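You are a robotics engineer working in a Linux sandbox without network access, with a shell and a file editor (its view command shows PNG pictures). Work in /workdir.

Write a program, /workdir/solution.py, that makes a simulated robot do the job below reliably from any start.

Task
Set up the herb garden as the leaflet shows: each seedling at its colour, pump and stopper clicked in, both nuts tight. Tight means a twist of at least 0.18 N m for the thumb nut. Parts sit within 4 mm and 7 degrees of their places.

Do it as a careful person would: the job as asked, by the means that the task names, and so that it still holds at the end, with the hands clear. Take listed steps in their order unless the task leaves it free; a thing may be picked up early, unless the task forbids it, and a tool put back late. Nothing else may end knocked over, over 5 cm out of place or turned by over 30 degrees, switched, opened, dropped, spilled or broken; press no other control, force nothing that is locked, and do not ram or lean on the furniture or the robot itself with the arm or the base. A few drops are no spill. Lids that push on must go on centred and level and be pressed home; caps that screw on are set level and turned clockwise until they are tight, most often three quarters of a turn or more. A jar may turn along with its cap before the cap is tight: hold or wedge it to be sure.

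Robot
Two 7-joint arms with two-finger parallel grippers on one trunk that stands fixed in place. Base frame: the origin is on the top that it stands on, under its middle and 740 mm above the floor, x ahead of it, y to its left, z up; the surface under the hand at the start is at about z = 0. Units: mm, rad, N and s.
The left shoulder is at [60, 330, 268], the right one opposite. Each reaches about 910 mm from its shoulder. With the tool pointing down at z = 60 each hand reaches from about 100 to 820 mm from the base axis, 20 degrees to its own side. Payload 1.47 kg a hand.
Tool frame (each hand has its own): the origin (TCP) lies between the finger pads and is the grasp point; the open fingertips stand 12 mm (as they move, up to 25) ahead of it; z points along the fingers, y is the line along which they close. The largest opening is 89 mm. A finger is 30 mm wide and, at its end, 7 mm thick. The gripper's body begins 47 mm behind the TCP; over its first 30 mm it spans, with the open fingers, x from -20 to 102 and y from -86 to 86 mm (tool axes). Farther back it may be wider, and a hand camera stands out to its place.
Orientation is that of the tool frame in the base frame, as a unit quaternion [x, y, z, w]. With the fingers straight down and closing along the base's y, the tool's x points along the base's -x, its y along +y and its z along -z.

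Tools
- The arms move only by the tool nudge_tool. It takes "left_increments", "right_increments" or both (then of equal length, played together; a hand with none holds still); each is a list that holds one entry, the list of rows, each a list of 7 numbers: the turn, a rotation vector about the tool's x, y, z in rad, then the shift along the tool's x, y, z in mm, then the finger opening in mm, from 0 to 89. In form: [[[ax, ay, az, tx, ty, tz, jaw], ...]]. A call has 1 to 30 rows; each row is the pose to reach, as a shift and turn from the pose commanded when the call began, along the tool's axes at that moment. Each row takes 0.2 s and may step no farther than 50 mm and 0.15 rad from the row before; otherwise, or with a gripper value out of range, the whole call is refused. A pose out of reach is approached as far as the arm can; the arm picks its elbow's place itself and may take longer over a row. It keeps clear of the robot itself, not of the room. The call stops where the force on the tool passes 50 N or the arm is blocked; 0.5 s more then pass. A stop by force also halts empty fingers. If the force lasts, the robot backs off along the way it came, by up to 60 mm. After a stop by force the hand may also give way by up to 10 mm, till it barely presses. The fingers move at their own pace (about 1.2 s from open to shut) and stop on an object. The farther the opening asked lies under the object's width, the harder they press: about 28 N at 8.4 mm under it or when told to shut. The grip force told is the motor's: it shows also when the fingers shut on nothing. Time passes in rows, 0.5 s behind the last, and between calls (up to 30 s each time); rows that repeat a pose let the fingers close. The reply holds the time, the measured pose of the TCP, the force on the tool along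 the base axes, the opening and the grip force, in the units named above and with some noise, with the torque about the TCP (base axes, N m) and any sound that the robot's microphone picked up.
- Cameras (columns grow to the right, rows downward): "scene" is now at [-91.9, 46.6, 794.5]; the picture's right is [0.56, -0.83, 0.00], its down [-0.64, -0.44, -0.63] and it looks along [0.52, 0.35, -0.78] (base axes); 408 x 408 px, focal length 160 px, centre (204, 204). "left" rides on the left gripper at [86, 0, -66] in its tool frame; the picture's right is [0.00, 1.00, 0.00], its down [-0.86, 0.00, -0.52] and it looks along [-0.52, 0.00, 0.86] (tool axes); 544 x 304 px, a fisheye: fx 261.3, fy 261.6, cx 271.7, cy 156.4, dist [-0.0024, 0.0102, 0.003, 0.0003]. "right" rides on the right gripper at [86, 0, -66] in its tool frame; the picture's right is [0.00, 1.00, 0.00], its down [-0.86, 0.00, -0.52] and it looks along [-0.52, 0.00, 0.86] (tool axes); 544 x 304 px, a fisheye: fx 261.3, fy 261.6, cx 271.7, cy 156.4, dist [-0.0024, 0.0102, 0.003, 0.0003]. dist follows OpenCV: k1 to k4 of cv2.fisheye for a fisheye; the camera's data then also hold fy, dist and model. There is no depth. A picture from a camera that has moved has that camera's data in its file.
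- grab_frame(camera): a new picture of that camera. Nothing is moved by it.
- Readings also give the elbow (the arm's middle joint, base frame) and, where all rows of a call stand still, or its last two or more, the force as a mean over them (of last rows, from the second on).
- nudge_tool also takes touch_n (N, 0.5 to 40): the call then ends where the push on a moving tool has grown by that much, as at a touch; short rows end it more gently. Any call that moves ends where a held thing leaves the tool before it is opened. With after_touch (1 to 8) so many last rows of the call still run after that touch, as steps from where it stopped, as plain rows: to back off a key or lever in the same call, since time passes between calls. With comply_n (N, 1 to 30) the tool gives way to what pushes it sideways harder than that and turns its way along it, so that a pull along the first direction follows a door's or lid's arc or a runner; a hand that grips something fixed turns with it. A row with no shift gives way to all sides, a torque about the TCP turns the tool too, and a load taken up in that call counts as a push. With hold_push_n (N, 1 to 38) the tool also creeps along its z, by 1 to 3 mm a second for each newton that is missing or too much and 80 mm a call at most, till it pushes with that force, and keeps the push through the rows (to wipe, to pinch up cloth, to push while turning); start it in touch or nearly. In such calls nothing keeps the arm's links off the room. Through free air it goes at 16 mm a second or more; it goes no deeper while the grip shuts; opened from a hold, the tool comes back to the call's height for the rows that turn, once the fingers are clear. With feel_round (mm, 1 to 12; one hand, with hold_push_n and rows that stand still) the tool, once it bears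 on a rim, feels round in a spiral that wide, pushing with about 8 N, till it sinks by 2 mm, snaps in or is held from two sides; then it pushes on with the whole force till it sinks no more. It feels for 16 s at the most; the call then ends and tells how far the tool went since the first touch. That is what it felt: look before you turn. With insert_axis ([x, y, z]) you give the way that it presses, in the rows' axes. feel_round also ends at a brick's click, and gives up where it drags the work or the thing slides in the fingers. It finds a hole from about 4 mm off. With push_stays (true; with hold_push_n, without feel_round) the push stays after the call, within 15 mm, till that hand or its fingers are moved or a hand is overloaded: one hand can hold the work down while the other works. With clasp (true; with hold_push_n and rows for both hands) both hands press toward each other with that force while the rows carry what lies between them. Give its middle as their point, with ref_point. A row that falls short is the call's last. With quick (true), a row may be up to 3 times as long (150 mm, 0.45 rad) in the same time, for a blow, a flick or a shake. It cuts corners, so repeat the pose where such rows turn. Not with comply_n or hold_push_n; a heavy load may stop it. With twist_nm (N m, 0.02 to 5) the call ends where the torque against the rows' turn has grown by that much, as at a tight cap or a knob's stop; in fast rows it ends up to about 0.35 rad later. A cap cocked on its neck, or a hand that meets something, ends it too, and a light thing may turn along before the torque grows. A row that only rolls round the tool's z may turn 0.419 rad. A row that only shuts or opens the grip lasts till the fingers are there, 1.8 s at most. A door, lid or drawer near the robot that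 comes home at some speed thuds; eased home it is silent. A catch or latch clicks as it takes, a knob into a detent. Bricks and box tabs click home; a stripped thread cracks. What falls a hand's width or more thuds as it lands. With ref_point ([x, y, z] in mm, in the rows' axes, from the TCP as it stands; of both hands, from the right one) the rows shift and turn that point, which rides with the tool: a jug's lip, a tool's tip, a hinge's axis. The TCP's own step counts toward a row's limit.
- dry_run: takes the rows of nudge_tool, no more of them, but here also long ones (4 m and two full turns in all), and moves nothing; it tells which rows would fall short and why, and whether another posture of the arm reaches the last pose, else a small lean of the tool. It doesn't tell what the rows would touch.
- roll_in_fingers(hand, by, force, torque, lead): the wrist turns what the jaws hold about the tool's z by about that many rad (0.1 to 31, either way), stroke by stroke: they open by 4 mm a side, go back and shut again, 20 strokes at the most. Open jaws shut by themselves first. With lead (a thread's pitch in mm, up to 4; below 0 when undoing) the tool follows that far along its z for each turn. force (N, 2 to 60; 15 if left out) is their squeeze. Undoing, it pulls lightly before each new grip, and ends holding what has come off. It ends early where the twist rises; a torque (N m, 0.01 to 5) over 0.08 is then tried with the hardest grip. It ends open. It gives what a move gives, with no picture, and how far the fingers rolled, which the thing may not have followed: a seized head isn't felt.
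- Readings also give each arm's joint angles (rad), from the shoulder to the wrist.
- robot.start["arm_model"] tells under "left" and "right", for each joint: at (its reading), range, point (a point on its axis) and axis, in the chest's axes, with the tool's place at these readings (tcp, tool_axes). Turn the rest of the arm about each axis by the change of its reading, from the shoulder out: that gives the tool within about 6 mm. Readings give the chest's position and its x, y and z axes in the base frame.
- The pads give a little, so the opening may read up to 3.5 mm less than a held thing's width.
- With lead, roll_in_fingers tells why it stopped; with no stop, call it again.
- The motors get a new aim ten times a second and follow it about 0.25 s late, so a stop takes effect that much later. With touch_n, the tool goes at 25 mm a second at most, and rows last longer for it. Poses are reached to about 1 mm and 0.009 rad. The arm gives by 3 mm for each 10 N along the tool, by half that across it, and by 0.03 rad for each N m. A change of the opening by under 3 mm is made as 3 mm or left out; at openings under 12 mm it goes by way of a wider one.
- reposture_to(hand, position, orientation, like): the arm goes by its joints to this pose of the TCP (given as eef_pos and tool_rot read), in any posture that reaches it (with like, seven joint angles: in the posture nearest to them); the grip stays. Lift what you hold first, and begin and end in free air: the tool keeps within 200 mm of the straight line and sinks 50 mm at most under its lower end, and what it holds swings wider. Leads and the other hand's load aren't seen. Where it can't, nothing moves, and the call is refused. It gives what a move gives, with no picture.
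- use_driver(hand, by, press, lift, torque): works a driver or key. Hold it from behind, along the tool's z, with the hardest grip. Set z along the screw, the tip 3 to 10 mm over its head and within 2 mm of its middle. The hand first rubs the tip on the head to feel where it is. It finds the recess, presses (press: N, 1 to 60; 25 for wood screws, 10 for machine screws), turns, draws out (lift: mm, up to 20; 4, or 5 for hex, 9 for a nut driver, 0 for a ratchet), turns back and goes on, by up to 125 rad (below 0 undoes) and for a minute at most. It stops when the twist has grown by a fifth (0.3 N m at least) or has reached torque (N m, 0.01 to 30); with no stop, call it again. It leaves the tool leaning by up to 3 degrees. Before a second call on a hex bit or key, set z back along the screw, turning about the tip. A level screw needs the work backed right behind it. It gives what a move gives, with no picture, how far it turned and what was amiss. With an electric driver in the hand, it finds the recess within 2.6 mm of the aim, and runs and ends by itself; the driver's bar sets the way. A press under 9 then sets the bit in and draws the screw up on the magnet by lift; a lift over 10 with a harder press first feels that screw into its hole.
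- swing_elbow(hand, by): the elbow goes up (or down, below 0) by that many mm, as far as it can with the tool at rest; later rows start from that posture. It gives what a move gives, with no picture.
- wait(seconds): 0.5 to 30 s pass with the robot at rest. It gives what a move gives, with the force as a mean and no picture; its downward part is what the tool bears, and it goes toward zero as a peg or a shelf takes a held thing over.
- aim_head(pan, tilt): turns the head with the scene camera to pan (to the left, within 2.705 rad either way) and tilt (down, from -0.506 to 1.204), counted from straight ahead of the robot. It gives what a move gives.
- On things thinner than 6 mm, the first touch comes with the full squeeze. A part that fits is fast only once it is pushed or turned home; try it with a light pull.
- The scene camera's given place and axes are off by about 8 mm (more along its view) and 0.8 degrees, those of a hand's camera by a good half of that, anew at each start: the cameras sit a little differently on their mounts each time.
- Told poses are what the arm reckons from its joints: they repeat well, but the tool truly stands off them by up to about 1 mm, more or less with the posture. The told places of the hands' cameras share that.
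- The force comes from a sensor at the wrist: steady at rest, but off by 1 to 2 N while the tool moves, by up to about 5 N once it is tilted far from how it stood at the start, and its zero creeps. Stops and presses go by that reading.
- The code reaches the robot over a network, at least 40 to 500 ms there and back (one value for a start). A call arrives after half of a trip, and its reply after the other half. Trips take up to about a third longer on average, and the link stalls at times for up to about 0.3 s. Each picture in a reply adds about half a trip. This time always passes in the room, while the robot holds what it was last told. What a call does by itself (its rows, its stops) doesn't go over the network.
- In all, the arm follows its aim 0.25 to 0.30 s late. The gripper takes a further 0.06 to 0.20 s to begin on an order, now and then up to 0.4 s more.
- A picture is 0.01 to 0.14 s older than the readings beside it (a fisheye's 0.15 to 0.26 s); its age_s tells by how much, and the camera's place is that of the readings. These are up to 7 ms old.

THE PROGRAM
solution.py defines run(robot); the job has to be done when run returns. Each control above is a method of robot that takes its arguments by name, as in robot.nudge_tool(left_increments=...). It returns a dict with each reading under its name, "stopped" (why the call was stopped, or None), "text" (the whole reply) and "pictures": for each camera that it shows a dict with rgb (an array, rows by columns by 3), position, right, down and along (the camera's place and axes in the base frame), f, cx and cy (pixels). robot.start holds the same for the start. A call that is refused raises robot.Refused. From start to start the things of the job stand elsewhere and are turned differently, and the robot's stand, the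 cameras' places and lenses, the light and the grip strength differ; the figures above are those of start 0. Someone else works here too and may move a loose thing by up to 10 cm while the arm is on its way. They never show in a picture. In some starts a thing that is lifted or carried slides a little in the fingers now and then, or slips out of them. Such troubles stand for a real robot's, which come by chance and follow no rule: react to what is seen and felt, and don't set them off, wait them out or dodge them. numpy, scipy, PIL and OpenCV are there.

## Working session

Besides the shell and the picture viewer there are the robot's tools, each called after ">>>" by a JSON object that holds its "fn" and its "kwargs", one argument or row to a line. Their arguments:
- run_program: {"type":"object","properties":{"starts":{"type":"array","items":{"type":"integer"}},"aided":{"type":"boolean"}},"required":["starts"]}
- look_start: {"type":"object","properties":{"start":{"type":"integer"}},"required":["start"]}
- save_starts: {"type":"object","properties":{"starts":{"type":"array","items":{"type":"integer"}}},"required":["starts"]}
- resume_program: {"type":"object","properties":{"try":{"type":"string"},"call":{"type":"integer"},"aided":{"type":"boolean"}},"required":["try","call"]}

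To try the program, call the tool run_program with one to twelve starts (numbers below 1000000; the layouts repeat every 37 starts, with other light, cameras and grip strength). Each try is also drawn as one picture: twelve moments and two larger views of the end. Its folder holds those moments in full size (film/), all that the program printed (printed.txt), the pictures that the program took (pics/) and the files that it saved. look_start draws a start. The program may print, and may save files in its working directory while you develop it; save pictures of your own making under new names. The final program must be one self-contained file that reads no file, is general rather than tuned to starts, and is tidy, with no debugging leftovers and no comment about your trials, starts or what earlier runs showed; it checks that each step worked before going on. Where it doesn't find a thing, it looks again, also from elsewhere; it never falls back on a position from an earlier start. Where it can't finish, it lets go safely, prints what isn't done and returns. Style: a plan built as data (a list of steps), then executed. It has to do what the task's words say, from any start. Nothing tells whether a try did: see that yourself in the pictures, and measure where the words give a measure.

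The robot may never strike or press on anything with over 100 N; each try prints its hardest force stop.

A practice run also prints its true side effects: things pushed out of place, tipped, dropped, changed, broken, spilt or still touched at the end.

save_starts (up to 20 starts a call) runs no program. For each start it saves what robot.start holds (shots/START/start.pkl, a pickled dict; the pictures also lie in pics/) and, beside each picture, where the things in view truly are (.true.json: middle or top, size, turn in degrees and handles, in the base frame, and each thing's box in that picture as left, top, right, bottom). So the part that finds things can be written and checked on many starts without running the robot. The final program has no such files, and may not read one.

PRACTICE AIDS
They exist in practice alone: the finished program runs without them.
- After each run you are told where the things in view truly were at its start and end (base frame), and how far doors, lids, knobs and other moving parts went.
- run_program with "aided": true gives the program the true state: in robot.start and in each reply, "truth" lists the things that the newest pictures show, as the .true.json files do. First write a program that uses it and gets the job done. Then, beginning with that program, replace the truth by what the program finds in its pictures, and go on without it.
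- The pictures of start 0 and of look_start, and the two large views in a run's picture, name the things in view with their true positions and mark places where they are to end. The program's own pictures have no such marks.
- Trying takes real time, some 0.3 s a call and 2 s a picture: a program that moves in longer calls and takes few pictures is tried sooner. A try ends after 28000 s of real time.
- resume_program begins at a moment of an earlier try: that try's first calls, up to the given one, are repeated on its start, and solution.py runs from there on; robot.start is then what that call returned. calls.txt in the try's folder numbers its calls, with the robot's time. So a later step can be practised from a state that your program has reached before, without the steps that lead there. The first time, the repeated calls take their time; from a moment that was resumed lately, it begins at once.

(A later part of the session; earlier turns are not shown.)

```bash
cd /workdir; cat src/d_finding.py; cat src/e_arms.py
```

```text
# ---------------------------------------------------------------- finding things

BY_THE_WALL = {"leaflet": 225, "carton": 100}
SMALL = 50
SEEN, CLEARLY_SEEN = 0.25, 0.4
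RACK_TOP, RACK_HOLES = 22, (-81, -27, 27, 81)


def white_balance(picture, before=None):
    """Gains that give the wooden table its nominal tone.

    The table is the warmest large area of a picture, or the area that the gains before would suit.
    """
    colours = cv2.blur(picture["rgb"].astype(np.float32), (3, 3)).reshape(-1, 3)
    colours = colours[colours[:, 1] > 25]
    warmth = np.log((colours[:, 0] + 1) / (colours[:, 2] + 1))
    mode = np.percentile(warmth, 92) if before is None else np.log(before[2] / before[0] * WOOD[0] / WOOD[2])
    for _ in range(4):
        wood = np.abs(warmth - mode) < 0.15
        if wood.sum() < 3000:
            return np.ones(3) if before is None else before
        mode = np.median(warmth[wood])
    return WOOD / np.median(colours[wood], 0)


def find_mount(picture, tool, gains):
    """A fit whose pose is the shift of a hand's camera from its told place, going by the open fingers in a picture."""
    view = View(picture, gains=gains)
    reach = np.array([10, 10, 20, 0, 0, 0])
    rough = sweep(OPEN_FINGERS, tool, [view], reach, (), view.told)
    fit = fit_model(OPEN_FINGERS, tool, [view], reach, (5, 3, 2, 2), about=view.told, start=rough)
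    fit.pose = inverse(view.told) @ tool @ inverse(fit.pose) @ view.told
    return fit


def level_grid(frame, xs, ys, cell):
    xs, ys = np.meshgrid(np.arange(*xs, cell), np.arange(*ys, cell), indexing="ij")
    return carry(frame, np.stack([xs, ys, np.zeros(xs.shape)], -1))


def find_wall(views):
    """The frame of the table's far edge, where the wall stands: x points into the wall."""
    grid = level_grid(np.eye(4), (-900, 1400), (-1400, 1400), 10.0)
    wooden = np.zeros(grid.shape[:2], bool)
    for view in views:
        pixels = view.project(grid)
        colours = view.sample(pixels, cv2.blur(view.rgb, (3, 3)))
        alike = (norm(hues(colours) - hues(WOOD)) < 0.11) & (colours[..., 1] > 40)
        wooden |= ndimage.binary_opening(alike & view.holds(pixels), iterations=2)
    patches, _ = ndimage.label(ndimage.binary_dilation(wooden, iterations=12))
    points = grid[wooden & (patches == np.argmax(np.bincount(patches[wooden])))][::3]
    yaws = np.arange(-70, 70, 0.5) * DEG
    near, far = np.percentile(points[:, :2] @ [np.cos(yaws), np.sin(yaws)], [0.3, 99.7], axis=0)
    best = np.argmin(far - near)
    return spin(z=yaws[best]) @ shift(x=far[best])


class Chart:
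    """What several views together say about a level grid of places."""

    def __init__(self, views, frame, xs, ys, cell):
        self.views, self.frame, self.cell = views, frame, cell
        self.grid = level_grid(frame, xs, ys, cell)
        self.claimed = [np.zeros(view.tones.shape, bool) for view in views]
        self.layers, self.findings = {}, {}

    def claim(self, pieces, pose, tones):
        """Takes the pixels that a known thing explains out of the evidence."""
        for view, claimed in zip(self.views, self.claimed):
            covered = cv2.dilate(np.uint8(view.silhouette(pieces, pose)), np.ones((7, 7))) > 0
            for tone in tones:
                claimed |= covered & view.showing(tone)
        self.findings.clear()

    def layer(self, height):
        """For each view: the pixel numbers of the places at a height, their weights and how slanting the sight is."""
        if height not in self.layers:
            points, self.layers[height] = self.grid + height * UP, []
            for view in self.views:
                pixels, rays = view.project(points), points - origin(view.pose)
                where = np.int32(np.ravel_multi_index(view.indices(pixels), view.tones.shape))
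                weight = np.minimum(450 / norm(rays), 2) ** 3 * view.holds(pixels, 1) * (view.tones.take(where) >= 0)
                self.layers[height].append((where, np.float16(weight), np.float16(1 - unit(rays)[..., 2] ** 2)))
        return self.layers[height]

    def evidence(self, tone, height, band=False):
        """From 1 where the views agree on a tone at a height to -1 where they see the table. A band shows only from the side."""
        if (tone, height, band) not in self.findings:
            votes, total = 0, 0.05
            for view, claimed, (pixels, weight, slant) in zip(self.views, self.claimed, self.layer(height)):
                alike = cv2.dilate(np.uint8(view.showing(tone) & ~claimed), cv2.getStructuringElement(cv2.MORPH_ELLIPSE, (5, 5)))
                vote = np.where(alike, np.float32(1), -np.float32(view.showing("wood"))).take(pixels)
                weight = np.float32(weight) * (np.minimum(3 * slant, 1) if band else 1)
                votes, total = votes + weight * vote, total + weight * (0.25 + 0.75 * np.abs(vote))
            self.findings[tone, height, band] = votes / total
        return self.findings[tone, height, band]

    def bare_spots(self):
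        """Places on a coarse grid, as rows of x, y and the radius of bare table round them."""
        votes = sum(weight * (view.showing("wood").take(pixels) - 0.6)
                    for view, (pixels, weight, _) in zip(self.views, self.layer(0)))
        radius = ndimage.distance_transform_edt(np.pad(ndimage.binary_closing(votes > 0.02), 1))[1:-1, 1:-1] * self.cell
        return np.dstack([self.grid[..., :2], radius])[::8, ::8].reshape(-1, 3)

    def racks(self):
        """The seedlings' rack as a solid, if it shows. It is as wooden as the table, so it is told by its row of dark holes."""
        hole, inner, outer = (self.stencil(cone(radius, (0, 1)).corners, 15) for radius in (8, 13, 19))
        hole, rim = hole / hole.sum(), (outer - inner) / np.sum(outer - inner)
        votes, total = 0, 0.05
        for view, (pixels, weight, _) in zip(self.views, self.layer(RACK_TOP)):
            contrast = cv2.filter2D(np.log(np.float32(view.rgb[..., 0]).take(pixels) + 5), -1, rim - hole)
            wooden = cv2.filter2D(np.float32(view.showing("wood").take(pixels)), -1, rim)
            weight = cv2.erode(np.float32(weight), np.ones((11, 11)))
            votes, total = votes + weight * wooden * contrast, total + weight
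        dark, yaws = np.log(np.maximum(votes / total, 0.02)), np.arange(-12, 13) * DEG
        scores = np.mean([[ndimage.shift(dark, spin(z=yaw)[:2, 0] * along / self.cell, order=1, mode="nearest") for yaw in yaws]
                          for along in RACK_HOLES], 0)
        turn, *cell = np.unravel_index(np.argmax(scores), scores.shape)
        pose = standing(self.grid[tuple(cell)], heading(self.frame) + yaws[turn])
        return [block(around(214), around(42), (0, RACK_TOP), pose=pose)] if np.exp(scores.max()) > SEEN else []

    def stencil(self, corners, size, margin=0.0):
        stencil = np.zeros((size, size), np.uint8)
        outline = cv2.convexHull(np.int32((corners[:, 1::-1] / self.cell + size // 2) * 16))
        cv2.fillConvexPoly(stencil, outline, 255, shift=4)
        if margin:
            cv2.polylines(stencil, [outline], True, 255, round(2 * margin / self.cell), shift=4)
        return stencil.astype(np.float32)

    def scores(self, pieces):
        """How well the pieces would explain the views with their origin at each place."""
        def mean(evidence, stencil):
            return cv2.filter2D(evidence, -1, stencil / stencil.sum(), borderType=cv2.BORDER_CONSTANT)

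        corners = np.vstack([piece.corners for piece in pieces])
        size = 2 * int((norm(corners[:, :2]).max() + 30) / self.cell) + 1
        marks = []
        for piece in pieces:
            low, high = piece.corners[:, 2].min(), piece.corners[:, 2].max()
            if piece.tone not in (None, "shade", "soil", "mirror", "pit") and high - low < 55:
                stencil, band = self.stencil(piece.corners, size), piece.band and piece.normals[-1, 2] > 0.9
                marks.append((min(np.count_nonzero(stencil) * self.cell ** 2, 1200) ** 0.5,
                              self.evidence(piece.tone, 6 * round(max((low + high) / 2, high - 12) / 6), band), stencil))
        inside = sum(weight * np.log(np.maximum(mean(evidence, stencil), 0) + 0.01) for weight, evidence, stencil in marks)
        rim = self.stencil(corners, size, 26) - self.stencil(corners, size, 12)
        return np.exp(inside / sum(mark[0] for mark in marks)) * ((1 - mean(marks[0][1], rim)) / 2) ** 3

    def peaks(self, kind, yaws=None):
        """Likely poses of a kind of part, each with its score."""
        rest, yaws = raised(kind.rest, kind.support), kind.headings(min(12 / kind.reach, 0.4)) if yaws is None else yaws
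        scores = np.array([self.scores([piece.placed(spin(z=yaw) @ rest) for piece in kind.model]) for yaw in yaws])
        best, turns = scores.max(0), heading(self.frame) + yaws[scores.argmax(0)]
        tops = (best == ndimage.maximum_filter(best, int(max(kind.reach, 30) / self.cell))) & (best > 0.04)
        return [(score, standing(point, yaw) @ rest) for score, point, yaw in zip(best[tops], self.grid[tops], turns[tops])]


def measure(thing, views, slack, others=(), calibrate=None, turned=False):
    """Fits a resting thing to the views, starting up to slack mm off and, if turned, at any heading."""
    kind, middle = thing.kind, thing.middle
    askew = thing.askew and len(views) > 1
    rise, tilt = (slack, 0.25) if askew else np.multiply(kind.play, (thing.base is None) * (1 if len(views) > 1 else 0.1))
    yaws = kind.headings(np.pi / 6 if kind.reach < SMALL else np.pi)
    twist = min(slack / kind.reach, 0.3) if kind.facets else 0
    freedom, about = np.array([slack, slack, rise, tilt, tilt, twist]), standing(middle)
    pixels = max(views[0].focal[0] * slack / min(norm(middle - origin(view.pose)) for view in views), 3)
    fits = []
    for yaw in yaws if turned else [0]:
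        pose = standing(middle, yaw) @ shift(*-middle) @ thing.pose
        starts = [(np.zeros(6), [*np.geomspace(pixels, 2, 2 + int(2 * np.log(pixels))), 2])]
        if calibrate is None and len(views) < 4:
            starts.append((sweep(kind.model, pose, views, freedom * (1, 1, *[askew] * 3, 1), others, about), (3, 2, 2)))
        fits += [fit_model(kind.model, pose, views, freedom, spans, others, about, calibrate, start) for start, spans in starts]
    for fit in fits:
        bare = np.concatenate([view.bareness(kind.model, fit.pose) for view in views])
        fit.quality *= np.clip((0.85 - bare.sum() / max(len(bare), 1)) / 0.3, 0, 1)
    doubt = 0.15 if len(views) == 1 else 0
    return max(fits, key=lambda fit: fit.quality * fit.count ** 0.3 * (1 - doubt * (fit.pose[:3, 2] @ thing.pose[:3, 2] < 0.8)))


def measure_held(kind, pose, pads, view, others):
    """Fits a held part twice: as it was gripped, and as it may have sagged and swung about the level frame pads since."""
    steady = fit_model(kind.model, pose, [view], np.array([1, 0.5, 0, 0, 0.01, 0]), (3, 2, 2), others, pads)
    reach = np.array([4, 1, 7, 0.08, 20 / kind.reach, 0])
    slid = []
    for share in (1, 0.7):
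        start = sweep(kind.model, pose, [view], reach * share, others, pads, slid[0].step if slid else (0, 0, -5, 0, 0, 0))
        slid.append(fit_model(kind.model, pose, [view], reach / 3, (4, 3, 2, 2), others, pads, start=start))
    return steady, max(slid, key=lambda fit: fit.quality)


def right_way_round(nut, view):
    """A nut's pose, turned end for end if the end that a view shows has its threaded hole where it should not, or lacks it."""
    facing = unit(origin(view.pose) - nut.middle) @ nut.pose[:3, 2]
    end = nut.pose @ shift(z=NUT_TOP * (facing > 0))
    rings = np.array([cone(radius, (0, 1)).corners[:16] for radius in (1, 2.5, 7.5)])
    greens = view.sample(view.project(carry(end, rings)))[..., 1]
    hole = np.percentile(greens[:2], 20) < 0.65 * np.percentile(greens[2], 25)
    return nut.pose @ shift(z=NUT_TOP) @ spin(y=np.pi) if abs(facing) > 0.35 and hole == (facing > 0) else nut.pose


def search(chart, things, robot, trust, spilt):
    """Gives poses to the things that have none, as far as the chart shows them, and returns their scores.

    Nothing is looked for in the robot's solids; trust weighs the places that are left.
    Only the pump may be lying on its side, unless things have been spilt.
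    """
    taken, scores = list(robot), {}

    def claim(thing):
        kind = thing.kind
        chart.claim(kind.hull + kind.model, thing.pose, {piece.tone for piece in kind.model if piece.tone})
        lowered = raised(thing.pose, -carry(thing.pose, kind.corners)[:, 2].min())
        taken.extend(piece.placed(lowered) for piece in kind.hull)

    def possible(guess):
        if guess.name in BY_THE_WALL:
            return abs(carry(inverse(chart.frame), origin(guess.pose))[0] + BY_THE_WALL[guess.name]) < 70
        return all(solid.distance(guess.middle * (1, 1, 0) + UP) > 8 for solid in taken)

    @functools.cache
    def fitted(guess):
        return measure(guess, chart.views, 25 if guess.name in BY_THE_WALL else 12 if guess.kind.reach > SMALL else 6)

    chart.claim(robot, np.eye(4), ["white"])
    for thing in things:
        if thing.pose is not None:
            claim(thing)
    for name, kinds in ATTITUDES.items():
        missing = [thing for thing in things if thing.name == name and thing.pose is None]
        if not missing:
            continue
        yaws = np.arange(-12, 13, 2) * DEG if name in BY_THE_WALL else None
        guesses = {Thing(name, pose): score for kind in kinds if kind.tilt == 0 or kind.facets and (spilt or name == "pump")
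                   for score, pose in chart.peaks(kind, yaws) if score > 0.06 or name in BY_THE_WALL}
        hopes = {guess: score * trust(guess.middle) for guess, score in guesses.items()}
        for thing in missing:
            rivals = list(itertools.islice(filter(possible, sorted(hopes, key=hopes.get, reverse=True)), 4))
            if rivals:
                best = max((guess for guess in rivals if hopes[guess] > 0.4 * hopes[rivals[0]]),
                           key=lambda guess: hopes[guess] * (fitted(guess).quality + 0.1))
                thing.pose, scores[thing] = fitted(best).pose, guesses[best]
                claim(thing)
    return scores
# ---------------------------------------------------------------- arms and free room

def clearance(balls, solids, enough=40.0):
    """For each set of balls (sets x balls x 4): its least distance from the solids."""
    least = np.full(len(balls), enough)
    reach = balls[..., 3:] + enough
    lows, highs = balls[..., :3] - reach, balls[..., :3] + reach
    low, high = lows.min((0, 1)), highs.max((0, 1))
    for solid in solids:
        bottom, top = solid.corners.min(0), solid.corners.max(0)
        if np.all(bottom < high) and np.all(top > low):
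            sets, members = np.nonzero(np.all((lows < top) & (highs > bottom), -1))
            near = balls[sets, members]
            np.minimum.at(least, sets, solid.distance(near[:, :3]) - near[:, 3])
    return least


def balls_at(poses, balls):
    points = balls[..., :3] @ poses[:, :3, :3].transpose(0, 2, 1) + poses[:, None, :3, 3]
    return np.concatenate([points, np.broadcast_to(balls[..., 3:], points.shape[:2] + (1,))], -1)


def ball_solids(balls):
    return [cone(radius, (z - radius, z + radius), at=(x, y)) for x, y, z, radius in balls]


class Arm:
    """The kinematics of one arm, from the robot's own description of it."""

    def __init__(self, start, side):
        model = start["arm_model"][side]
        chest = pose_of(start["chest position"], Rotation.from_matrix(np.transpose(start["chest axes"])).as_matrix())
        self.axes, self.points = unit(np.array(model["axis"]) @ chest[:3, :3].T), carry(chest, model["point"])
        self.low, self.high = np.transpose(model["range"])
        upright = self.frames(-np.array([model["at"]]))[0]
        self.axes = np.einsum("jab,jb->ja", upright[:, :3, :3], self.axes)
        self.points = np.einsum("jab,jb->ja", upright[:, :3, :3], self.points) + upright[:, :3, 3]
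        self.tool = upright[6] @ chest @ pose_of(model["tcp"], Rotation.from_matrix(np.transpose(model["tool_axes"])).as_matrix())
        self.base, self.sense = self.points[0] * (1, 1, 0), np.sign(self.axes[0, 2])
        self.keep_out = [cone(80, (0, 170), at=self.base[:2]), cone(63, (170, 345), at=self.base[:2])]

    def frames(self, joints):
        """How each link has moved, for a list of postures."""
        frames, moved = [], np.eye(4)
        for axis, point, angles in zip(self.axes, self.points, joints.T):
            link = np.tile(np.eye(4), (len(joints), 1, 1))
            link[:, :3, :3] = Rotation.from_rotvec(angles[:, None] * axis).as_matrix()
            link[:, :3, 3] = point - link[:, :3, :3] @ point
            moved = moved @ link
            frames.append(moved)
        return np.stack(frames, 1)

    def poses(self, joints):
        return self.frames(joints)[:, 6] @ self.tool

    def pivots(self, frames):
        return np.einsum("njab,jb->nja", frames[..., :3, :3], self.points) + frames[..., :3, 3]

    def balls(self, joints):
        """The shape of the upper arm and forearm in each posture."""
        pivots = self.pivots(self.frames(joints))
        shares = np.array([0.0, 0.25, 0.5, 0.75, 1.0])[:, None]
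        centres = [pivots[:, None, a] * (1 - shares) + pivots[:, None, b] * shares for a, b in ((1, 3), (3, 5))]
        radii = np.broadcast_to(np.array([85.0, 85, 70, 70, 75, 75, 65, 58, 58, 65])[:, None], (len(joints), 10, 1))
        return np.concatenate([np.concatenate(centres, 1), radii], -1)

    def links(self, joints):
        """The same shape in one posture, as solids."""
        return ball_solids(self.balls(joints[None])[0])

    def bearing(self, points):
        return np.arctan2(points[..., 1] - self.base[1], points[..., 0] - self.base[0])

    def postures(self, poses, near=None, margin=0.12):
        """Joint angles for tool poses and whether they are within reach.

        The upper arm is left untwisted, or twisted as in the posture near.
        """
        poses, free = np.asarray(poses), [0, 1, 3, 4, 5, 6]
        joints = np.zeros((len(poses), 7)) + ([0, 0, 0, 2.0, 0, 1.2, 0] if near is None else near)
        if near is None:
            bearing = self.bearing(poses[:, :3, 3] - 240 * poses[:, :3, 2])
            joints[:, 0] = self.sense * bearing
            joints[:, 6] = self.sense * (bearing - np.arctan2(poses[:, 1, 1], poses[:, 0, 1]) - np.pi / 2)
        missed = np.arange(len(poses))
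        for _ in range(25):
            frames = self.frames(joints[missed])
            now, wanted = frames[:, 6] @ self.tool, poses[missed]
            turn = Rotation.from_matrix(wanted[:, :3, :3] @ now[:, :3, :3].transpose(0, 2, 1)).as_rotvec()
            miss = np.hstack([(wanted - now)[:, :3, 3] / 300, turn])
            axes = np.einsum("njab,jb->nja", frames[..., :3, :3], self.axes)
            slopes = np.concatenate([np.cross(axes, now[:, None, :3, 3] - self.pivots(frames)) / 300, axes], 2)[:, free]
            step = np.linalg.solve(slopes @ slopes.transpose(0, 2, 1) + 1e-4 * np.eye(6), slopes @ miss[..., None])[..., 0]
            joints[np.ix_(missed, free)] += step / np.maximum(1, 2 * np.abs(step).max(1))[:, None]
            missed = missed[norm(miss) > 1e-3]
            if not len(missed):
                break
        if near is None:
            joints[:, 6] = wrap(joints[:, 6])
        reached = np.all((joints > self.low + margin) & (joints < self.high - margin), 1)
        reached[missed] = False
        return joints, reached

    def column(self, swivel=None):
        """The arm's foot and shoulder as solids; with its first joint's angle, the shoulder's bulge too."""
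        solids = [cone(70, (0, 22), at=self.base[:2]), cone(58, (0, 170), at=self.base[:2]),
                  cone(74, (170, 345), at=self.base[:2])]
        if swivel is None:
            return solids
        return solids + [cone(82, (230, 440), at=carry(standing(self.base, self.sense * swivel), (-15, self.sense * 65, 0))[:2])]

    def shoulder_room(self, joints, balls):
        """For each posture, how far the balls of a load keep from the bulge of this arm's own shoulder."""
        return clearance(balls_at(np.linalg.inv(self.frames(joints)[:, 0]), balls), self.column(0.0)[-1:]) + 5


HEAD_POLE = [cone(52, (0, 62)), block((-34, 40), around(56), (0, 900), pose=spin(y=-0.26))]
TABLE_TOP = block(around(6000), around(6000), (-100, -3))
```

```bash
cd /workdir; cat src/h_grasps.py; cat tools/n.sh; tools/n.sh 041_start1033 | tail -75 | cut -c1-230
```

```text
# ---------------------------------------------------------------- choosing grasps

PITCHES = np.arange(-60, 61, 10) * DEG
PAD_BACK, FINGER_HALF = 11.0, 15.0
APPROACH_GAP, RELEASE_GAP, TABLE_GAP = 16.0, 9.0, 3.0
AWKWARD = 6.5
SHUT, SHOVE_GAP = 4.0, 16.0


@functools.cache
def grips(kind):
    """The tool's poses in a part's frame in which it can hold the part, and how awkward each is."""
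    x, y, z = carry(kind.rest, (0, kind.across, kind.waist))
    poses, costs = [], []
    for (rank, hold), slide, roll, pitch, yaw in itertools.product(enumerate(kind.holds), kind.slides, kind.rolls, PITCHES,
                                                                   (0, np.pi) if kind.facets == 1 else (0,)):
        pads = (x + slide, y, max(z, hold + PAD_BACK * np.cos(pitch) + FINGER_HALF * abs(np.sin(pitch))))
        tool = tool_down(pads, yaw, pitch) @ spin(x=roll) @ shift(z=PAD_BACK - finger_tips(kind.width))
        poses.append(inverse(kind.rest) @ tool)
        costs.append((0.3 * rank + abs(slide) / 25) * (2.5 if kind.tilt else 1) + 10 * abs(roll))
    poses, costs = np.array(poses), np.array(costs)
    fits = clearance(balls_at(poses, gripper_balls(round(kind.width + APPROACH_GAP))), kind.hull) > 1
    return poses[fits], costs[fits]


def squared(kind, held):
    """A part's pose in the tool frame once the closing fingers have turned and centred it."""
    pads = shift(z=finger_tips(kind.width) - PAD_BACK)
    held = pads @ spin(*np.cross(held[:3, 1], (0, np.sign(held[1, 1]), 0))) @ inverse(pads) @ held
    return shift(y=-carry(held, (0, kind.across, 0))[1]) @ held


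def strain(bench, hand, poses, opening, rise, without, load=None):
    """How awkward tool poses are for a hand that comes down from rise above them; infinite if impossible.

    load holds the balls of what the hand brings along, where it is to end.
    """
    arm, flat = hand.arm, poses.reshape(-1, 4, 4)
    sideways, slant = np.abs(flat[:, 2, 1]), np.arccos(np.clip(-flat[:, 2, 2], -1, 1))
    costs = 4 * sideways + 2 * slant ** 2 + slant / 2
    left = np.flatnonzero((norm(flat[:, :2, 3] - arm.base[:2]) < 880) & (slant < 1.15) & (sideways < 0.5))
    for setback in hand.setbacks:
        gaps = np.sum(((flat - setback)[:, :3] / (0.9, 0.9, 0.9, 70)) ** 2, (1, 2))
        costs += 2 * np.exp(-gaps) + 2 * np.exp(-12 * gaps)
    solids, body = bench.solids(*without), bench.body(hand)
    for height in (0, rise):
        if len(left):
            joints, reached = arm.postures(shift(z=height) @ flat[left], margin=0.07)
            left, joints = left[reached], joints[reached]
        if len(left):
            from_things, from_body = hand.room(joints, solids, body, opening)
            if load is not None:
                from_body = np.minimum(from_body, arm.shoulder_room(joints, load + (0, 0, height, 0)))
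            slack = np.minimum(joints - arm.low, arm.high - joints).min(1)
            costs[left] += (2 * np.maximum(1 - from_things / 10, 0) ** 2 + 3 * np.maximum(1 - from_body / 35, 0) ** 2
                            + 2 * np.maximum(1 - slack / 0.45, 0) ** 2 + 4 * (slack < 0.12) + 0.3 * np.abs(joints[:, 4])
                            + 3 * np.maximum(0.7 - np.abs(joints[:, [3, 5]]), 0).sum(1))
            left = left[(from_things > 0.5) & (from_body > 3)]
    if len(left):
        aloft = flat[left]
        aloft[:, 2, 3] = 260
        costs[left] += 4 * (clearance(balls_at(aloft, gripper_balls(round(opening))), body) < 5)
    result = np.full(len(flat), np.inf)
    result[left] = costs[left]
    return result.reshape(poses.shape[:-2])


def headroom(kind):
    """How far above its grip a hand has a part clear of its fingers and in sight."""
    return kind.top - min(kind.holds) + 32


@dataclass
class Goal:
    """Where a part is to be let go of, coming down from rise above; with upright, by a tool that is not pitched."""
    pose: np.ndarray
    rise: float
    upright: bool = False


@dataclass
class Grasp:
    """A hand, a thing, the turn that stands for the thing's pose and the tool's pose in that turned frame."""
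    cost: float
    hand: Hand
    thing: Thing
    turn: np.ndarray
    grip: np.ndarray

    @property
    def tool(self):
        return self.thing.pose @ self.turn @ self.grip


def leaving(bench, hand, thing, pose, held):
    """The cost of picking a thing up from a pose, for each of its turns and each of the grips held."""
    kind = thing.kind
    return strain(bench, hand, pose @ kind.turns[:, None] @ held, kind.width + APPROACH_GAP, headroom(kind), [thing])


def arriving(bench, hand, thing, goal, held):
    """The same for setting it down at a goal."""
    kind, load = thing.kind, balls_at(goal.pose[None], part_balls(thing.kind))
    costs = strain(bench, hand, goal.pose @ kind.turns[:, None] @ held, kind.width + RELEASE_GAP, goal.rise, [thing], load)
    return costs + np.where(goal.upright & (held[:, 2, 2] > -0.99), np.inf, 0)


def best_grasp(bench, things, goal, hands, stay=0.0):
    """The least awkward way to take one of the things to a goal, if any. stay weighs a turn of the tool."""
    found = []
    for hand, thing in itertools.product(hands, things):
        kind = thing.kind
        held, costs = grips(kind)
        costs = costs + arriving(bench, hand, thing, goal, held).min(0)
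        held, costs = held[np.isfinite(costs)], costs[np.isfinite(costs)]
        if len(held):
            likeness = np.einsum("tgab,ab->tg", (thing.pose @ kind.turns[:, None] @ held)[..., :3, :3], hand.pose[:3, :3])
            total = costs + leaving(bench, hand, thing, thing.pose, held) + stay * np.sqrt(np.abs(3 - likeness))
            turn, grip = np.unravel_index(np.argmin(total), total.shape)
            found.append(Grasp(total[turn, grip], hand, thing, kind.turns[turn], held[grip]))
    return min((grasp for grasp in found if np.isfinite(grasp.cost)), key=lambda grasp: grasp.cost, default=None)


def on_table(kind, spot):
    return Goal(raised(spot, TABLE_GAP), headroom(kind))


def staging(bench, thing, goal):
    """The cost of taking a thing to a goal by way of the table, and where to put it there.

    It is stood upright if that is easy enough, and else laid where it can be stood upright next.
    """
    start, upright, best = thing.pose, KINDS[thing.name], (np.inf, thing, None)
    held, costs = grips(thing.kind)
    exits = [(hand, costs + leaving(bench, hand, thing, start, held).min(0)) for hand in bench.hands]
    exits = [(hand, held[costs < np.inf], costs[costs < np.inf]) for hand, costs in exits if costs.min() < np.inf]
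    for kind in [kind for kind in ATTITUDES[thing.name] if kind.tilt <= thing.kind.tilt and exits]:
        found = []
        for spot in bench.free_spots(thing, kind, origin(goal.pose)) if best[0] > 2 * AWKWARD else ():
            first = min(np.min(costs + arriving(bench, hand, thing, on_table(kind, spot), held)) for hand, held, costs in exits)
            if first < np.inf:
                thing.pose = spot
                onward = goal if kind is upright else on_table(upright, standing(thing.middle * (1, 1, 0)))
                second, thing.pose = best_grasp(bench, [thing], onward, bench.hands), start
                if second:
                    detour = norm(origin(spot) - thing.middle) / 300 + 5 * (kind is not upright)
                    found.append((first + second.cost + detour, thing, on_table(kind, spot)))
            if len(found) >= (6 if kind is upright else 16):
                break
        best = min([best, *found], key=lambda choice: choice[0])
    return best


def takeable(bench, thing, *without):
    """Whether some hand can get at a thing where it is, if other things were gone."""
    kind = thing.kind
    tools = thing.pose @ kind.turns[:, None] @ grips(kind)[0]
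    return any(strain(bench, hand, tools, kind.width + APPROACH_GAP, headroom(kind), [thing, *without]).min() < 2 * AWKWARD
               for hand in bench.hands)


def best_shove(bench, thing):
    """A hand, the pose of its shut fingers behind a hemmed-in thing and the shift that pushes it into the open, if any."""
    kind, middle = thing.kind, thing.middle * (1, 1, 0)
    balls, solids, runs = part_balls(kind), bench.solids(thing)[1:] + bench.fixed, np.arange(0, 111, 10)
    tools, pushes, costs = [], [], []
    for yaw in np.arange(0, 360, 10) * DEG:
        frame = standing(middle, yaw)
        way = frame[:3, 1]
        rooms = clearance(balls_at(np.array([shift(*run * way) @ thing.pose for run in runs]), balls), solids)
        bare = np.array([bench.spots[np.argmin(norm(bench.spots[:, :2] - (middle + run * way)[:2])), 2] for run in runs])
        free = np.minimum.accumulate(rooms) > min(rooms[0], 0) - 2
        gains = np.where(free, np.minimum(rooms - rooms[0], 25) / 4 + np.clip(bare, 0, 50) / 25 - runs / 80, -np.inf)
        best = np.argmax(gains)
        if rooms[best] < rooms[0] + 5:
            continue
        rear = carry(inverse(frame) @ thing.pose, kind.corners)[:, 1].min()
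        rolling = abs(way @ np.cross(thing.pose[:3, 2], UP))
        for aside, pitch, flip in itertools.product((0, -5, 5, -10, 10), PITCHES[1:-1], (0, np.pi)):
            pads = (aside, rear - SHOVE_GAP, 3 + PAD_BACK * np.cos(pitch) + FINGER_HALF * abs(np.sin(pitch)))
            tools.append(frame @ tool_down(pads, flip, pitch) @ shift(z=PAD_BACK - finger_tips(SHUT)))
            pushes.append((runs[best] + SHOVE_GAP / 2) * way)
            costs.append(3 * rolling + abs(aside) / 5 - gains[best])
    found = []
    for hand in bench.hands if tools else ():
        total = costs + strain(bench, hand, np.array(tools), SHUT, headroom(kind), [])
        for share in (0.5, 1):
            moved = np.array([shift(*share * push) @ tool for tool, push in zip(tools, pushes)])
            total += strain(bench, hand, moved, SHUT, headroom(kind), [thing]) / 4
        found.append((total.min(), hand, tools[np.argmin(total)], pushes[np.argmin(total)]))
    cost, *shove = min(found, key=lambda choice: choice[0], default=(np.inf,))
    return shove if cost < np.inf else None
#!/bin/bash
# n.sh RUN [grep args]
r=$1; shift
sed -E "s/.(left|right) joints allow a turn about the tool's z of.: /T/; s/; the commanded pose is now the measured one//; s/ sp\[.*//; s/'stopped': 'stopped in row [0-9]+ \((left|right) hand\): //; s/'the (left|right) tool went since the first touch'/went/; s/it sank and bears again, or is held from two sides/SANK/; s/\[-?0.0 -?0.0 -?0.0\]//g" /workdir/runs/$r/notes.txt | cut -c1-210 | if [ $# -gt 0 ]; then grep "$@"; else cat; fi
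 611  1346 locate lamp q0.83 n49 [0.2 1.3 0.0][0.0 0.0 0.2] at [395.6 342.9 196.0]
 611  1346 locate stud q0.58 n37 [-0.5 -2.5 0.0] at [294.6 472.8 212.0]
 615  1356 lowered left p[295.1 473.3 245.1] F[0.3 -0.3 1.0] M[-0.01 0.04 0.01] w27.5 g25.4 off[0.6 0.2 -0.2] 
 617  1361 pick nut left c0.1 pitch 0 at [294.6 472.8 216.0]
 620  1364 locate nut q0.70 n91 [0.9 -0.1 0.0] at [294.5 471.9 216.0]
 622  1369 locate nut q0.63 n127 [-0.0 -0.5 0.0] at [294.0 471.9 216.0]
 625  1428 rolled left p[293.9 472.4 245.0] F[0.4 0.0 0.5] M[-0.03 0.05 0.00] w41.6 g0.1 off {'fingers rolled': 14.992, 'strokes': 6}
 626  1482 rolled left p[293.3 470.7 243.2] F[0.5 0.0 0.6] M[-0.02 0.05 0.01] w41.1 g0.0 off {'fingers rolled': 14.992, 'strokes': 6}
 627  1529 rolled left p[293.4 471.8 241.4] F[0.6 0.2 0.6] M[-0.05 0.08 0.01] w41.1 g0.1 off {'stopped': 'the twist at the wrist rose to the torque asked for', 'fingers rolled': 7.662, 'strokes': 5}
 630  1534 locate lamp q0.84 n89 [-0.6 -0.9 0.0][0.0 0.0 -0.2] at [394.0 341.9 196.0]
 630  1534 locate nut q0.64 n100 [-0.1 0.6 0.0] at [293.9 472.3 210.0]
 630  1534 STEP nut
 630  1534 pick nut left c4.5 pitch 0 at [260.5 -118.7 0.0]
 635  1543 locate nut q0.74 n90 [0.9 0.5 0.0] at [261.5 -118.9 0.0]
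 637  1548 locate nut q0.64 n126 [-0.4 -0.0 0.0] at [261.2 -118.7 0.0]
 640  1556 gripped left p[260.7 -118.6 28.7] F[0.6 0.3 0.8] M[-0.07 0.09 0.00] w27.5 g26.0 off[-0.5 0.1 0.3] 
 645  1565 locate lamp q0.79 n77 [1.8 1.0 0.0][0.0 0.0 0.6] at [395.9 341.0 196.0]
 647  1569 locate lamp q0.68 n55 [4.1 1.4 0.0][0.0 0.0 -0.1] at [399.4 338.6 196.0]
 647  1569 locate stud q0.35 n38 [-1.5 -0.8 0.0] at [497.3 208.8 212.0]
 652  1579 lowered left p[498.4 208.8 252.7] F[0.1 0.2 0.8] M[-0.04 0.03 0.01] w27.5 g25.5 off[0.7 0.2 8.0] 
 653  1596 felt left p[502.6 202.1 248.2] F[3.2 1.3 7.9] M[0.05 0.07 -0.02] w26.8 g23.4 off None
 654  1598 lowered left p[502.5 202.3 247.5] F[0.3 0.2 0.9] M[-0.02 0.06 0.01] w26.8 g23.4 off[-0.1 0.2 2.8] 
 656  1602 pick nut left c0.1 pitch 0 at [497.3 208.8 216.0]
 659  1606 locate nut q0.19 n78 [14.6 -2.8 0.0] at [484.9 217.1 216.0]
 659  1606 TROUBLE the nut is not where it was
 669  1624 locate nut q0.19 n196 [16.3 0.1 -0.7][-24.7 -57.9 -0.0] at [482.1 215.0 215.3]
 696  1678 locate nut q0.56 n201 [0.0 -1.9 2.6][-14.8 0.0 -0.0] at [526.4 41.0 14.2]
 696  1678 shove right p[248.5 -197.8 560.8] F[0.7 0.9 -0.7] M[-0.12 0.12 0.01] w41.1 g0.1 off[-281.5 -260.5 529.2] nut [-90.39 -75.85   0.  ]
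 743  1786 locate nut q0.61 n197 [-0.0 0.6 20.2][174.9 -0.0 0.0] at [437.9 -54.3 14.2]
 743  1786 shove right p[354.8 -84.0 248.1] F[0.3 0.7 -0.8] M[-0.10 0.05 0.00] w88.4 g0.1 off[-57.4 -22.8 216.0] nut [ 59.   102.19   0.  ]
 799  1916 locate nut q0.60 n229 [0.6 -0.3 0.0] at [470.8 -7.4 0.0]
 799  1916 pick nut right c1.9 pitch 0 at [470.8 -7.4 0.0]
 803  1936 locate nut q0.62 n89 [0.4 -0.1 0.0] at [471.0 -7.7 0.0]
 805  1941 locate nut q0.47 n127 [-0.4 0.7 0.0] at [471.3 -7.0 0.0]
 805  1941 TROUBLE the nut needs another grasp
 805  1941 pick nut left c4.9 pitch 120 at [471.3 -7.0 19.0]
 820  2000 locate nut q0.71 n65 [-1.3 -0.2 0.0] at [472.1 -8.0 19.0]
 822  2006 locate nut q0.58 n85 [0.2 0.1 0.0] at [472.0 -7.8 19.0]
 825  2015 TROUBLE stopped in row 10 (left hand): the arm was blocked (forearm on something outside)
 825  2015 pick nut left c4.9 pitch 120 at [472.0 -7.8 19.0]
 828  2048 locate nut q0.81 n65 [0.2 0.1 0.0] at [471.9 -7.6 19.0]
 830  2053 locate nut q0.54 n85 [-0.6 0.3 0.0] at [472.5 -7.8 19.0]
 833  2061 TROUBLE stopped in row 9 (left hand): the arm was blocked (forearm on something outside)
 833  2061 pick nut left c4.9 pitch 120 at [472.5 -7.8 19.0]
 836  2094 locate nut q0.80 n65 [0.8 -0.1 0.0] at [471.9 -7.3 19.0]
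 838  2099 locate nut q0.72 n85 [-0.3 -0.4 0.0] at [471.8 -7.8 19.0]
 841  2108 TROUBLE stopped in row 9 (left hand): the arm was blocked (forearm on something outside)
 841  2108 pick nut left c4.9 pitch 120 at [471.8 -7.8 19.0]
 844  2141 locate nut q0.74 n65 [0.2 -0.0 0.0] at [471.7 -7.7 19.0]
 846  2146 locate nut q0.55 n87 [-0.2 0.1 0.0] at [471.9 -7.7 19.0]
 849  2154 TROUBLE stopped in row 10 (left hand): the arm was blocked (forearm on something outside)
 849  2154 pick nut left c4.9 pitch 120 at [471.9 -7.7 19.0]
 852  2187 locate nut q0.72 n66 [0.7 0.5 0.0] at [471.7 -6.9 19.0]
 854  2192 locate nut q0.66 n85 [-0.9 -0.2 0.0] at [472.3 -7.7 19.0]
 857  2201 TROUBLE stopped in row 9 (left hand): the arm was blocked (forearm on something outside)
 857  2201 pick nut left c4.9 pitch 120 at [472.3 -7.7 19.0]
 860  2233 locate nut q0.76 n65 [0.5 -0.2 0.0] at [471.8 -7.5 19.0]
 862  2239 locate nut q0.62 n85 [-0.4 -0.1 0.0] at [472.0 -7.8 19.0]
 865  2247 TROUBLE stopped in row 9 (left hand): the arm was blocked (forearm on something outside)
 865  2247 pick nut left c4.9 pitch 120 at [472.0 -7.8 19.0]
 868  2280 locate nut q0.76 n64 [0.3 -0.1 0.0] at [471.7 -7.7 19.0]
 870  2285 locate nut q0.60 n85 [-0.4 0.0 0.0] at [472.0 -8.0 19.0]
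 873  2293 TROUBLE stopped in row 9 (left hand): the arm was blocked (forearm on something outside)
 873  2293 pick nut left c4.9 pitch 120 at [472.0 -8.0 19.0]
 876  2326 locate nut q0.77 n65 [0.4 -0.1 0.0] at [471.6 -7.7 19.0]
 878  2331 locate nut q0.60 n85 [-0.2 0.1 0.0] at [471.8 -7.8 19.0]
 881  2339 TROUBLE stopped in row 8 (left hand): the arm was blocked (forearm on something outside)
 881  2339 pick nut left c4.9 pitch 120 at [471.8 -7.8 19.0]
 884  2372 locate nut q0.78 n65 [-0.4 0.3 0.0] at [472.3 -7.8 19.0]
 886  2377 locate nut q0.57 n86 [0.2 -0.3 0.0] at [471.9 -7.9 19.0]
 889  2386 TROUBLE stopped in row 9 (left hand): the arm was blocked (forearm on something outside)
 889  2386 pick nut left c4.9 pitch 120 at [471.9 -7.9 19.0]
 892  2419 locate nut q0.77 n65 [0.7 0.0 0.0] at [471.5 -7.4 19.0]
 894  2424 locate nut q0.52 n85 [-0.9 0.5 0.0] at [472.5 -7.8 19.0]
 897  2432 TROUBLE stopped in row 9 (left hand): the arm was blocked (forearm on something outside)
```

```bash
cd /workdir; python3 /tmp/b.py 2>&1 | tail -30; ls runs/041_start1033/ runs/041_start1033/film; grep -n "forearm" -m3 runs/041_start1033/calls.txt | cut -c1-400
```

```text
823 [ 2.84 -1.   -2.12  2.58  0.17 -1.1  -0.93] [323.0, 364.9, 402.1]
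824 [ 2.93 -1.03 -2.25  2.54  0.07 -1.14 -0.86] [330.9, 345.9, 389.9]
10
2 [('nut', array([514.47, 202.13,  14.16]), np.float64(0.5789882506780737))]
   0.0 [(0.05, array([570.,  12.,   0.])), (0.08, array([470., -97.,   0.])), (0.11, array([ 398., -183.,    0.])), (0.06, array([ 428., -151.,    0.])), (0.07, array([557., -53.,   0.])), (0.06, array([616., -21.,   0.])), (0.11, array([671.,  26.,   0.])), (0.06, array([721., -44.,   0.]))]
   90 [(0.07, array([311., 673.,  14.])), (0.08, array([579.,  17.,  14.])), (0.09, array([476., -91.,  14.])), (0.07, array([ 416., -151.,   14.])), (0.13, array([ 405., -195.,   14.])), (0.09, array([551., -47.,  14.])), (0.07, array([634., -27.,  14.])), (0.12, array([672.,  14.,  14.])), (0.07, array([714., -38.,  14.]))]
   180 [(0.06, array([581.,   7.,  19.])), (0.07, array([ 473., -111.,   19.])), (0.09, array([ 395., -197.,   19.])), (0.06, array([ 426., -165.,   19.])), (0.07, array([568., -58.,  19.])), (0.06, array([630., -23.,  19.])), (0.1, array([689.,  20.,  19.]))]
  raw 0.0 [(0.57, array([513., 201.,   0.]))]
  raw 90 [(0.62, array([514., 210.,  14.]))]
  raw 180 [(0.56, array([516., 204.,  19.]))]
5 [('nut', array([514.43, 201.97,  14.16]), np.float64(0.5656293182256121))]
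   0.0 [(0.06, array([467., -94.,   0.])), (0.05, array([570.,  12.,   0.])), (0.09, array([ 395., -191.,    0.])), (0.05, array([557., -64.,   0.])), (0.07, array([619., -29.,   0.])), (0.08, array([671.,  26.,   0.])), (0.05, array([721., -44.,   0.]))]
   90 [(0.06, array([311., 673.,  14.])), (0.06, array([466., -79.,  14.])), (0.08, array([579.,  17.,  14.])), (0.09, array([ 385., -177.,   14.])), (0.05, array([551., -47.,  14.])), (0.05, array([554., -80.,  14.])), (0.09, array([672.,  14.,  14.])), (0.07, array([634., -34.,  14.])), (0.06, array([714., -38.,  14.]))]
   180 [(0.06, array([453., -91.,  19.])), (0.05, array([ 476., -102.,   19.])), (0.07, array([581.,   7.,  19.])), (0.07, array([ 395., -191.,   19.])), (0.05, array([563., -53.,  19.])), (0.05, array([ 407., -231.,   19.])), (0.06, array([ 388., -268.,   19.])), (0.05, array([627., -32.,  19.])), (0.04, array([569., -98.,  19.])), (0.09, array([689.,  20.,  19.]))]
  raw 0.0 [(0.56, array([518., 201.,   0.]))]
  raw 90 [(0.61, array([514., 210.,  14.]))]
  raw 180 [(0.5, array([518., 201.,  19.]))]
8 [('nut', array([514.54, 202.06,  14.16]), np.float64(0.5536944381428321))]
   0.0 [(0.07, array([524., 880.,   0.])), (0.06, array([467., -94.,   0.])), (0.05, array([570.,  12.,   0.])), (0.11, array([ 398., -183.,    0.])), (0.05, array([557., -64.,   0.])), (0.07, array([619., -29.,   0.])), (0.08, array([671.,  26.,   0.])), (0.05, array([721., -44.,   0.]))]
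   90 [(0.08, array([519., 889.,  14.])), (0.06, array([466., -79.,  14.])), (0.08, array([579.,  17.,  14.])), (0.11, array([ 388., -174.,   14.])), (0.05, array([551., -47.,  14.])), (0.05, array([554., -80.,  14.])), (0.09, array([672.,  14.,  14.])), (0.07, array([634., -34.,  14.])), (0.06, array([714., -38.,  14.]))]
   180 [(0.06, array([453., -91.,  19.])), (0.05, array([ 476., -102.,   19.])), (0.07, array([581.,   7.,  19.])), (0.1, array([ 404., -188.,   19.])), (0.05, array([563., -53.,  19.])), (0.05, array([627., -32.,  19.])), (0.04, array([569., -98.,  19.])), (0.09, array([689.,  20.,  19.]))]
  raw 0.0 [(0.55, array([518., 201.,   0.]))]
  raw 90 [(0.6, array([514., 210.,  14.]))]
  raw 180 [(0.49, array([518., 201.,  19.]))]
runs/041_start1033/:
cache.txt
calls.txt
film
film.png
log.pkl
notes.txt
pics
printed.txt
solution.py

runs/041_start1033/film:
00_0s.png
01_50s.png
02_112s.png
03_208s.png
04_349s.png
05_542s.png
06_827s.png
07_1018s.png
08_1259s.png
09_1610s.png
10_1980s.png
11_2456s.png
```

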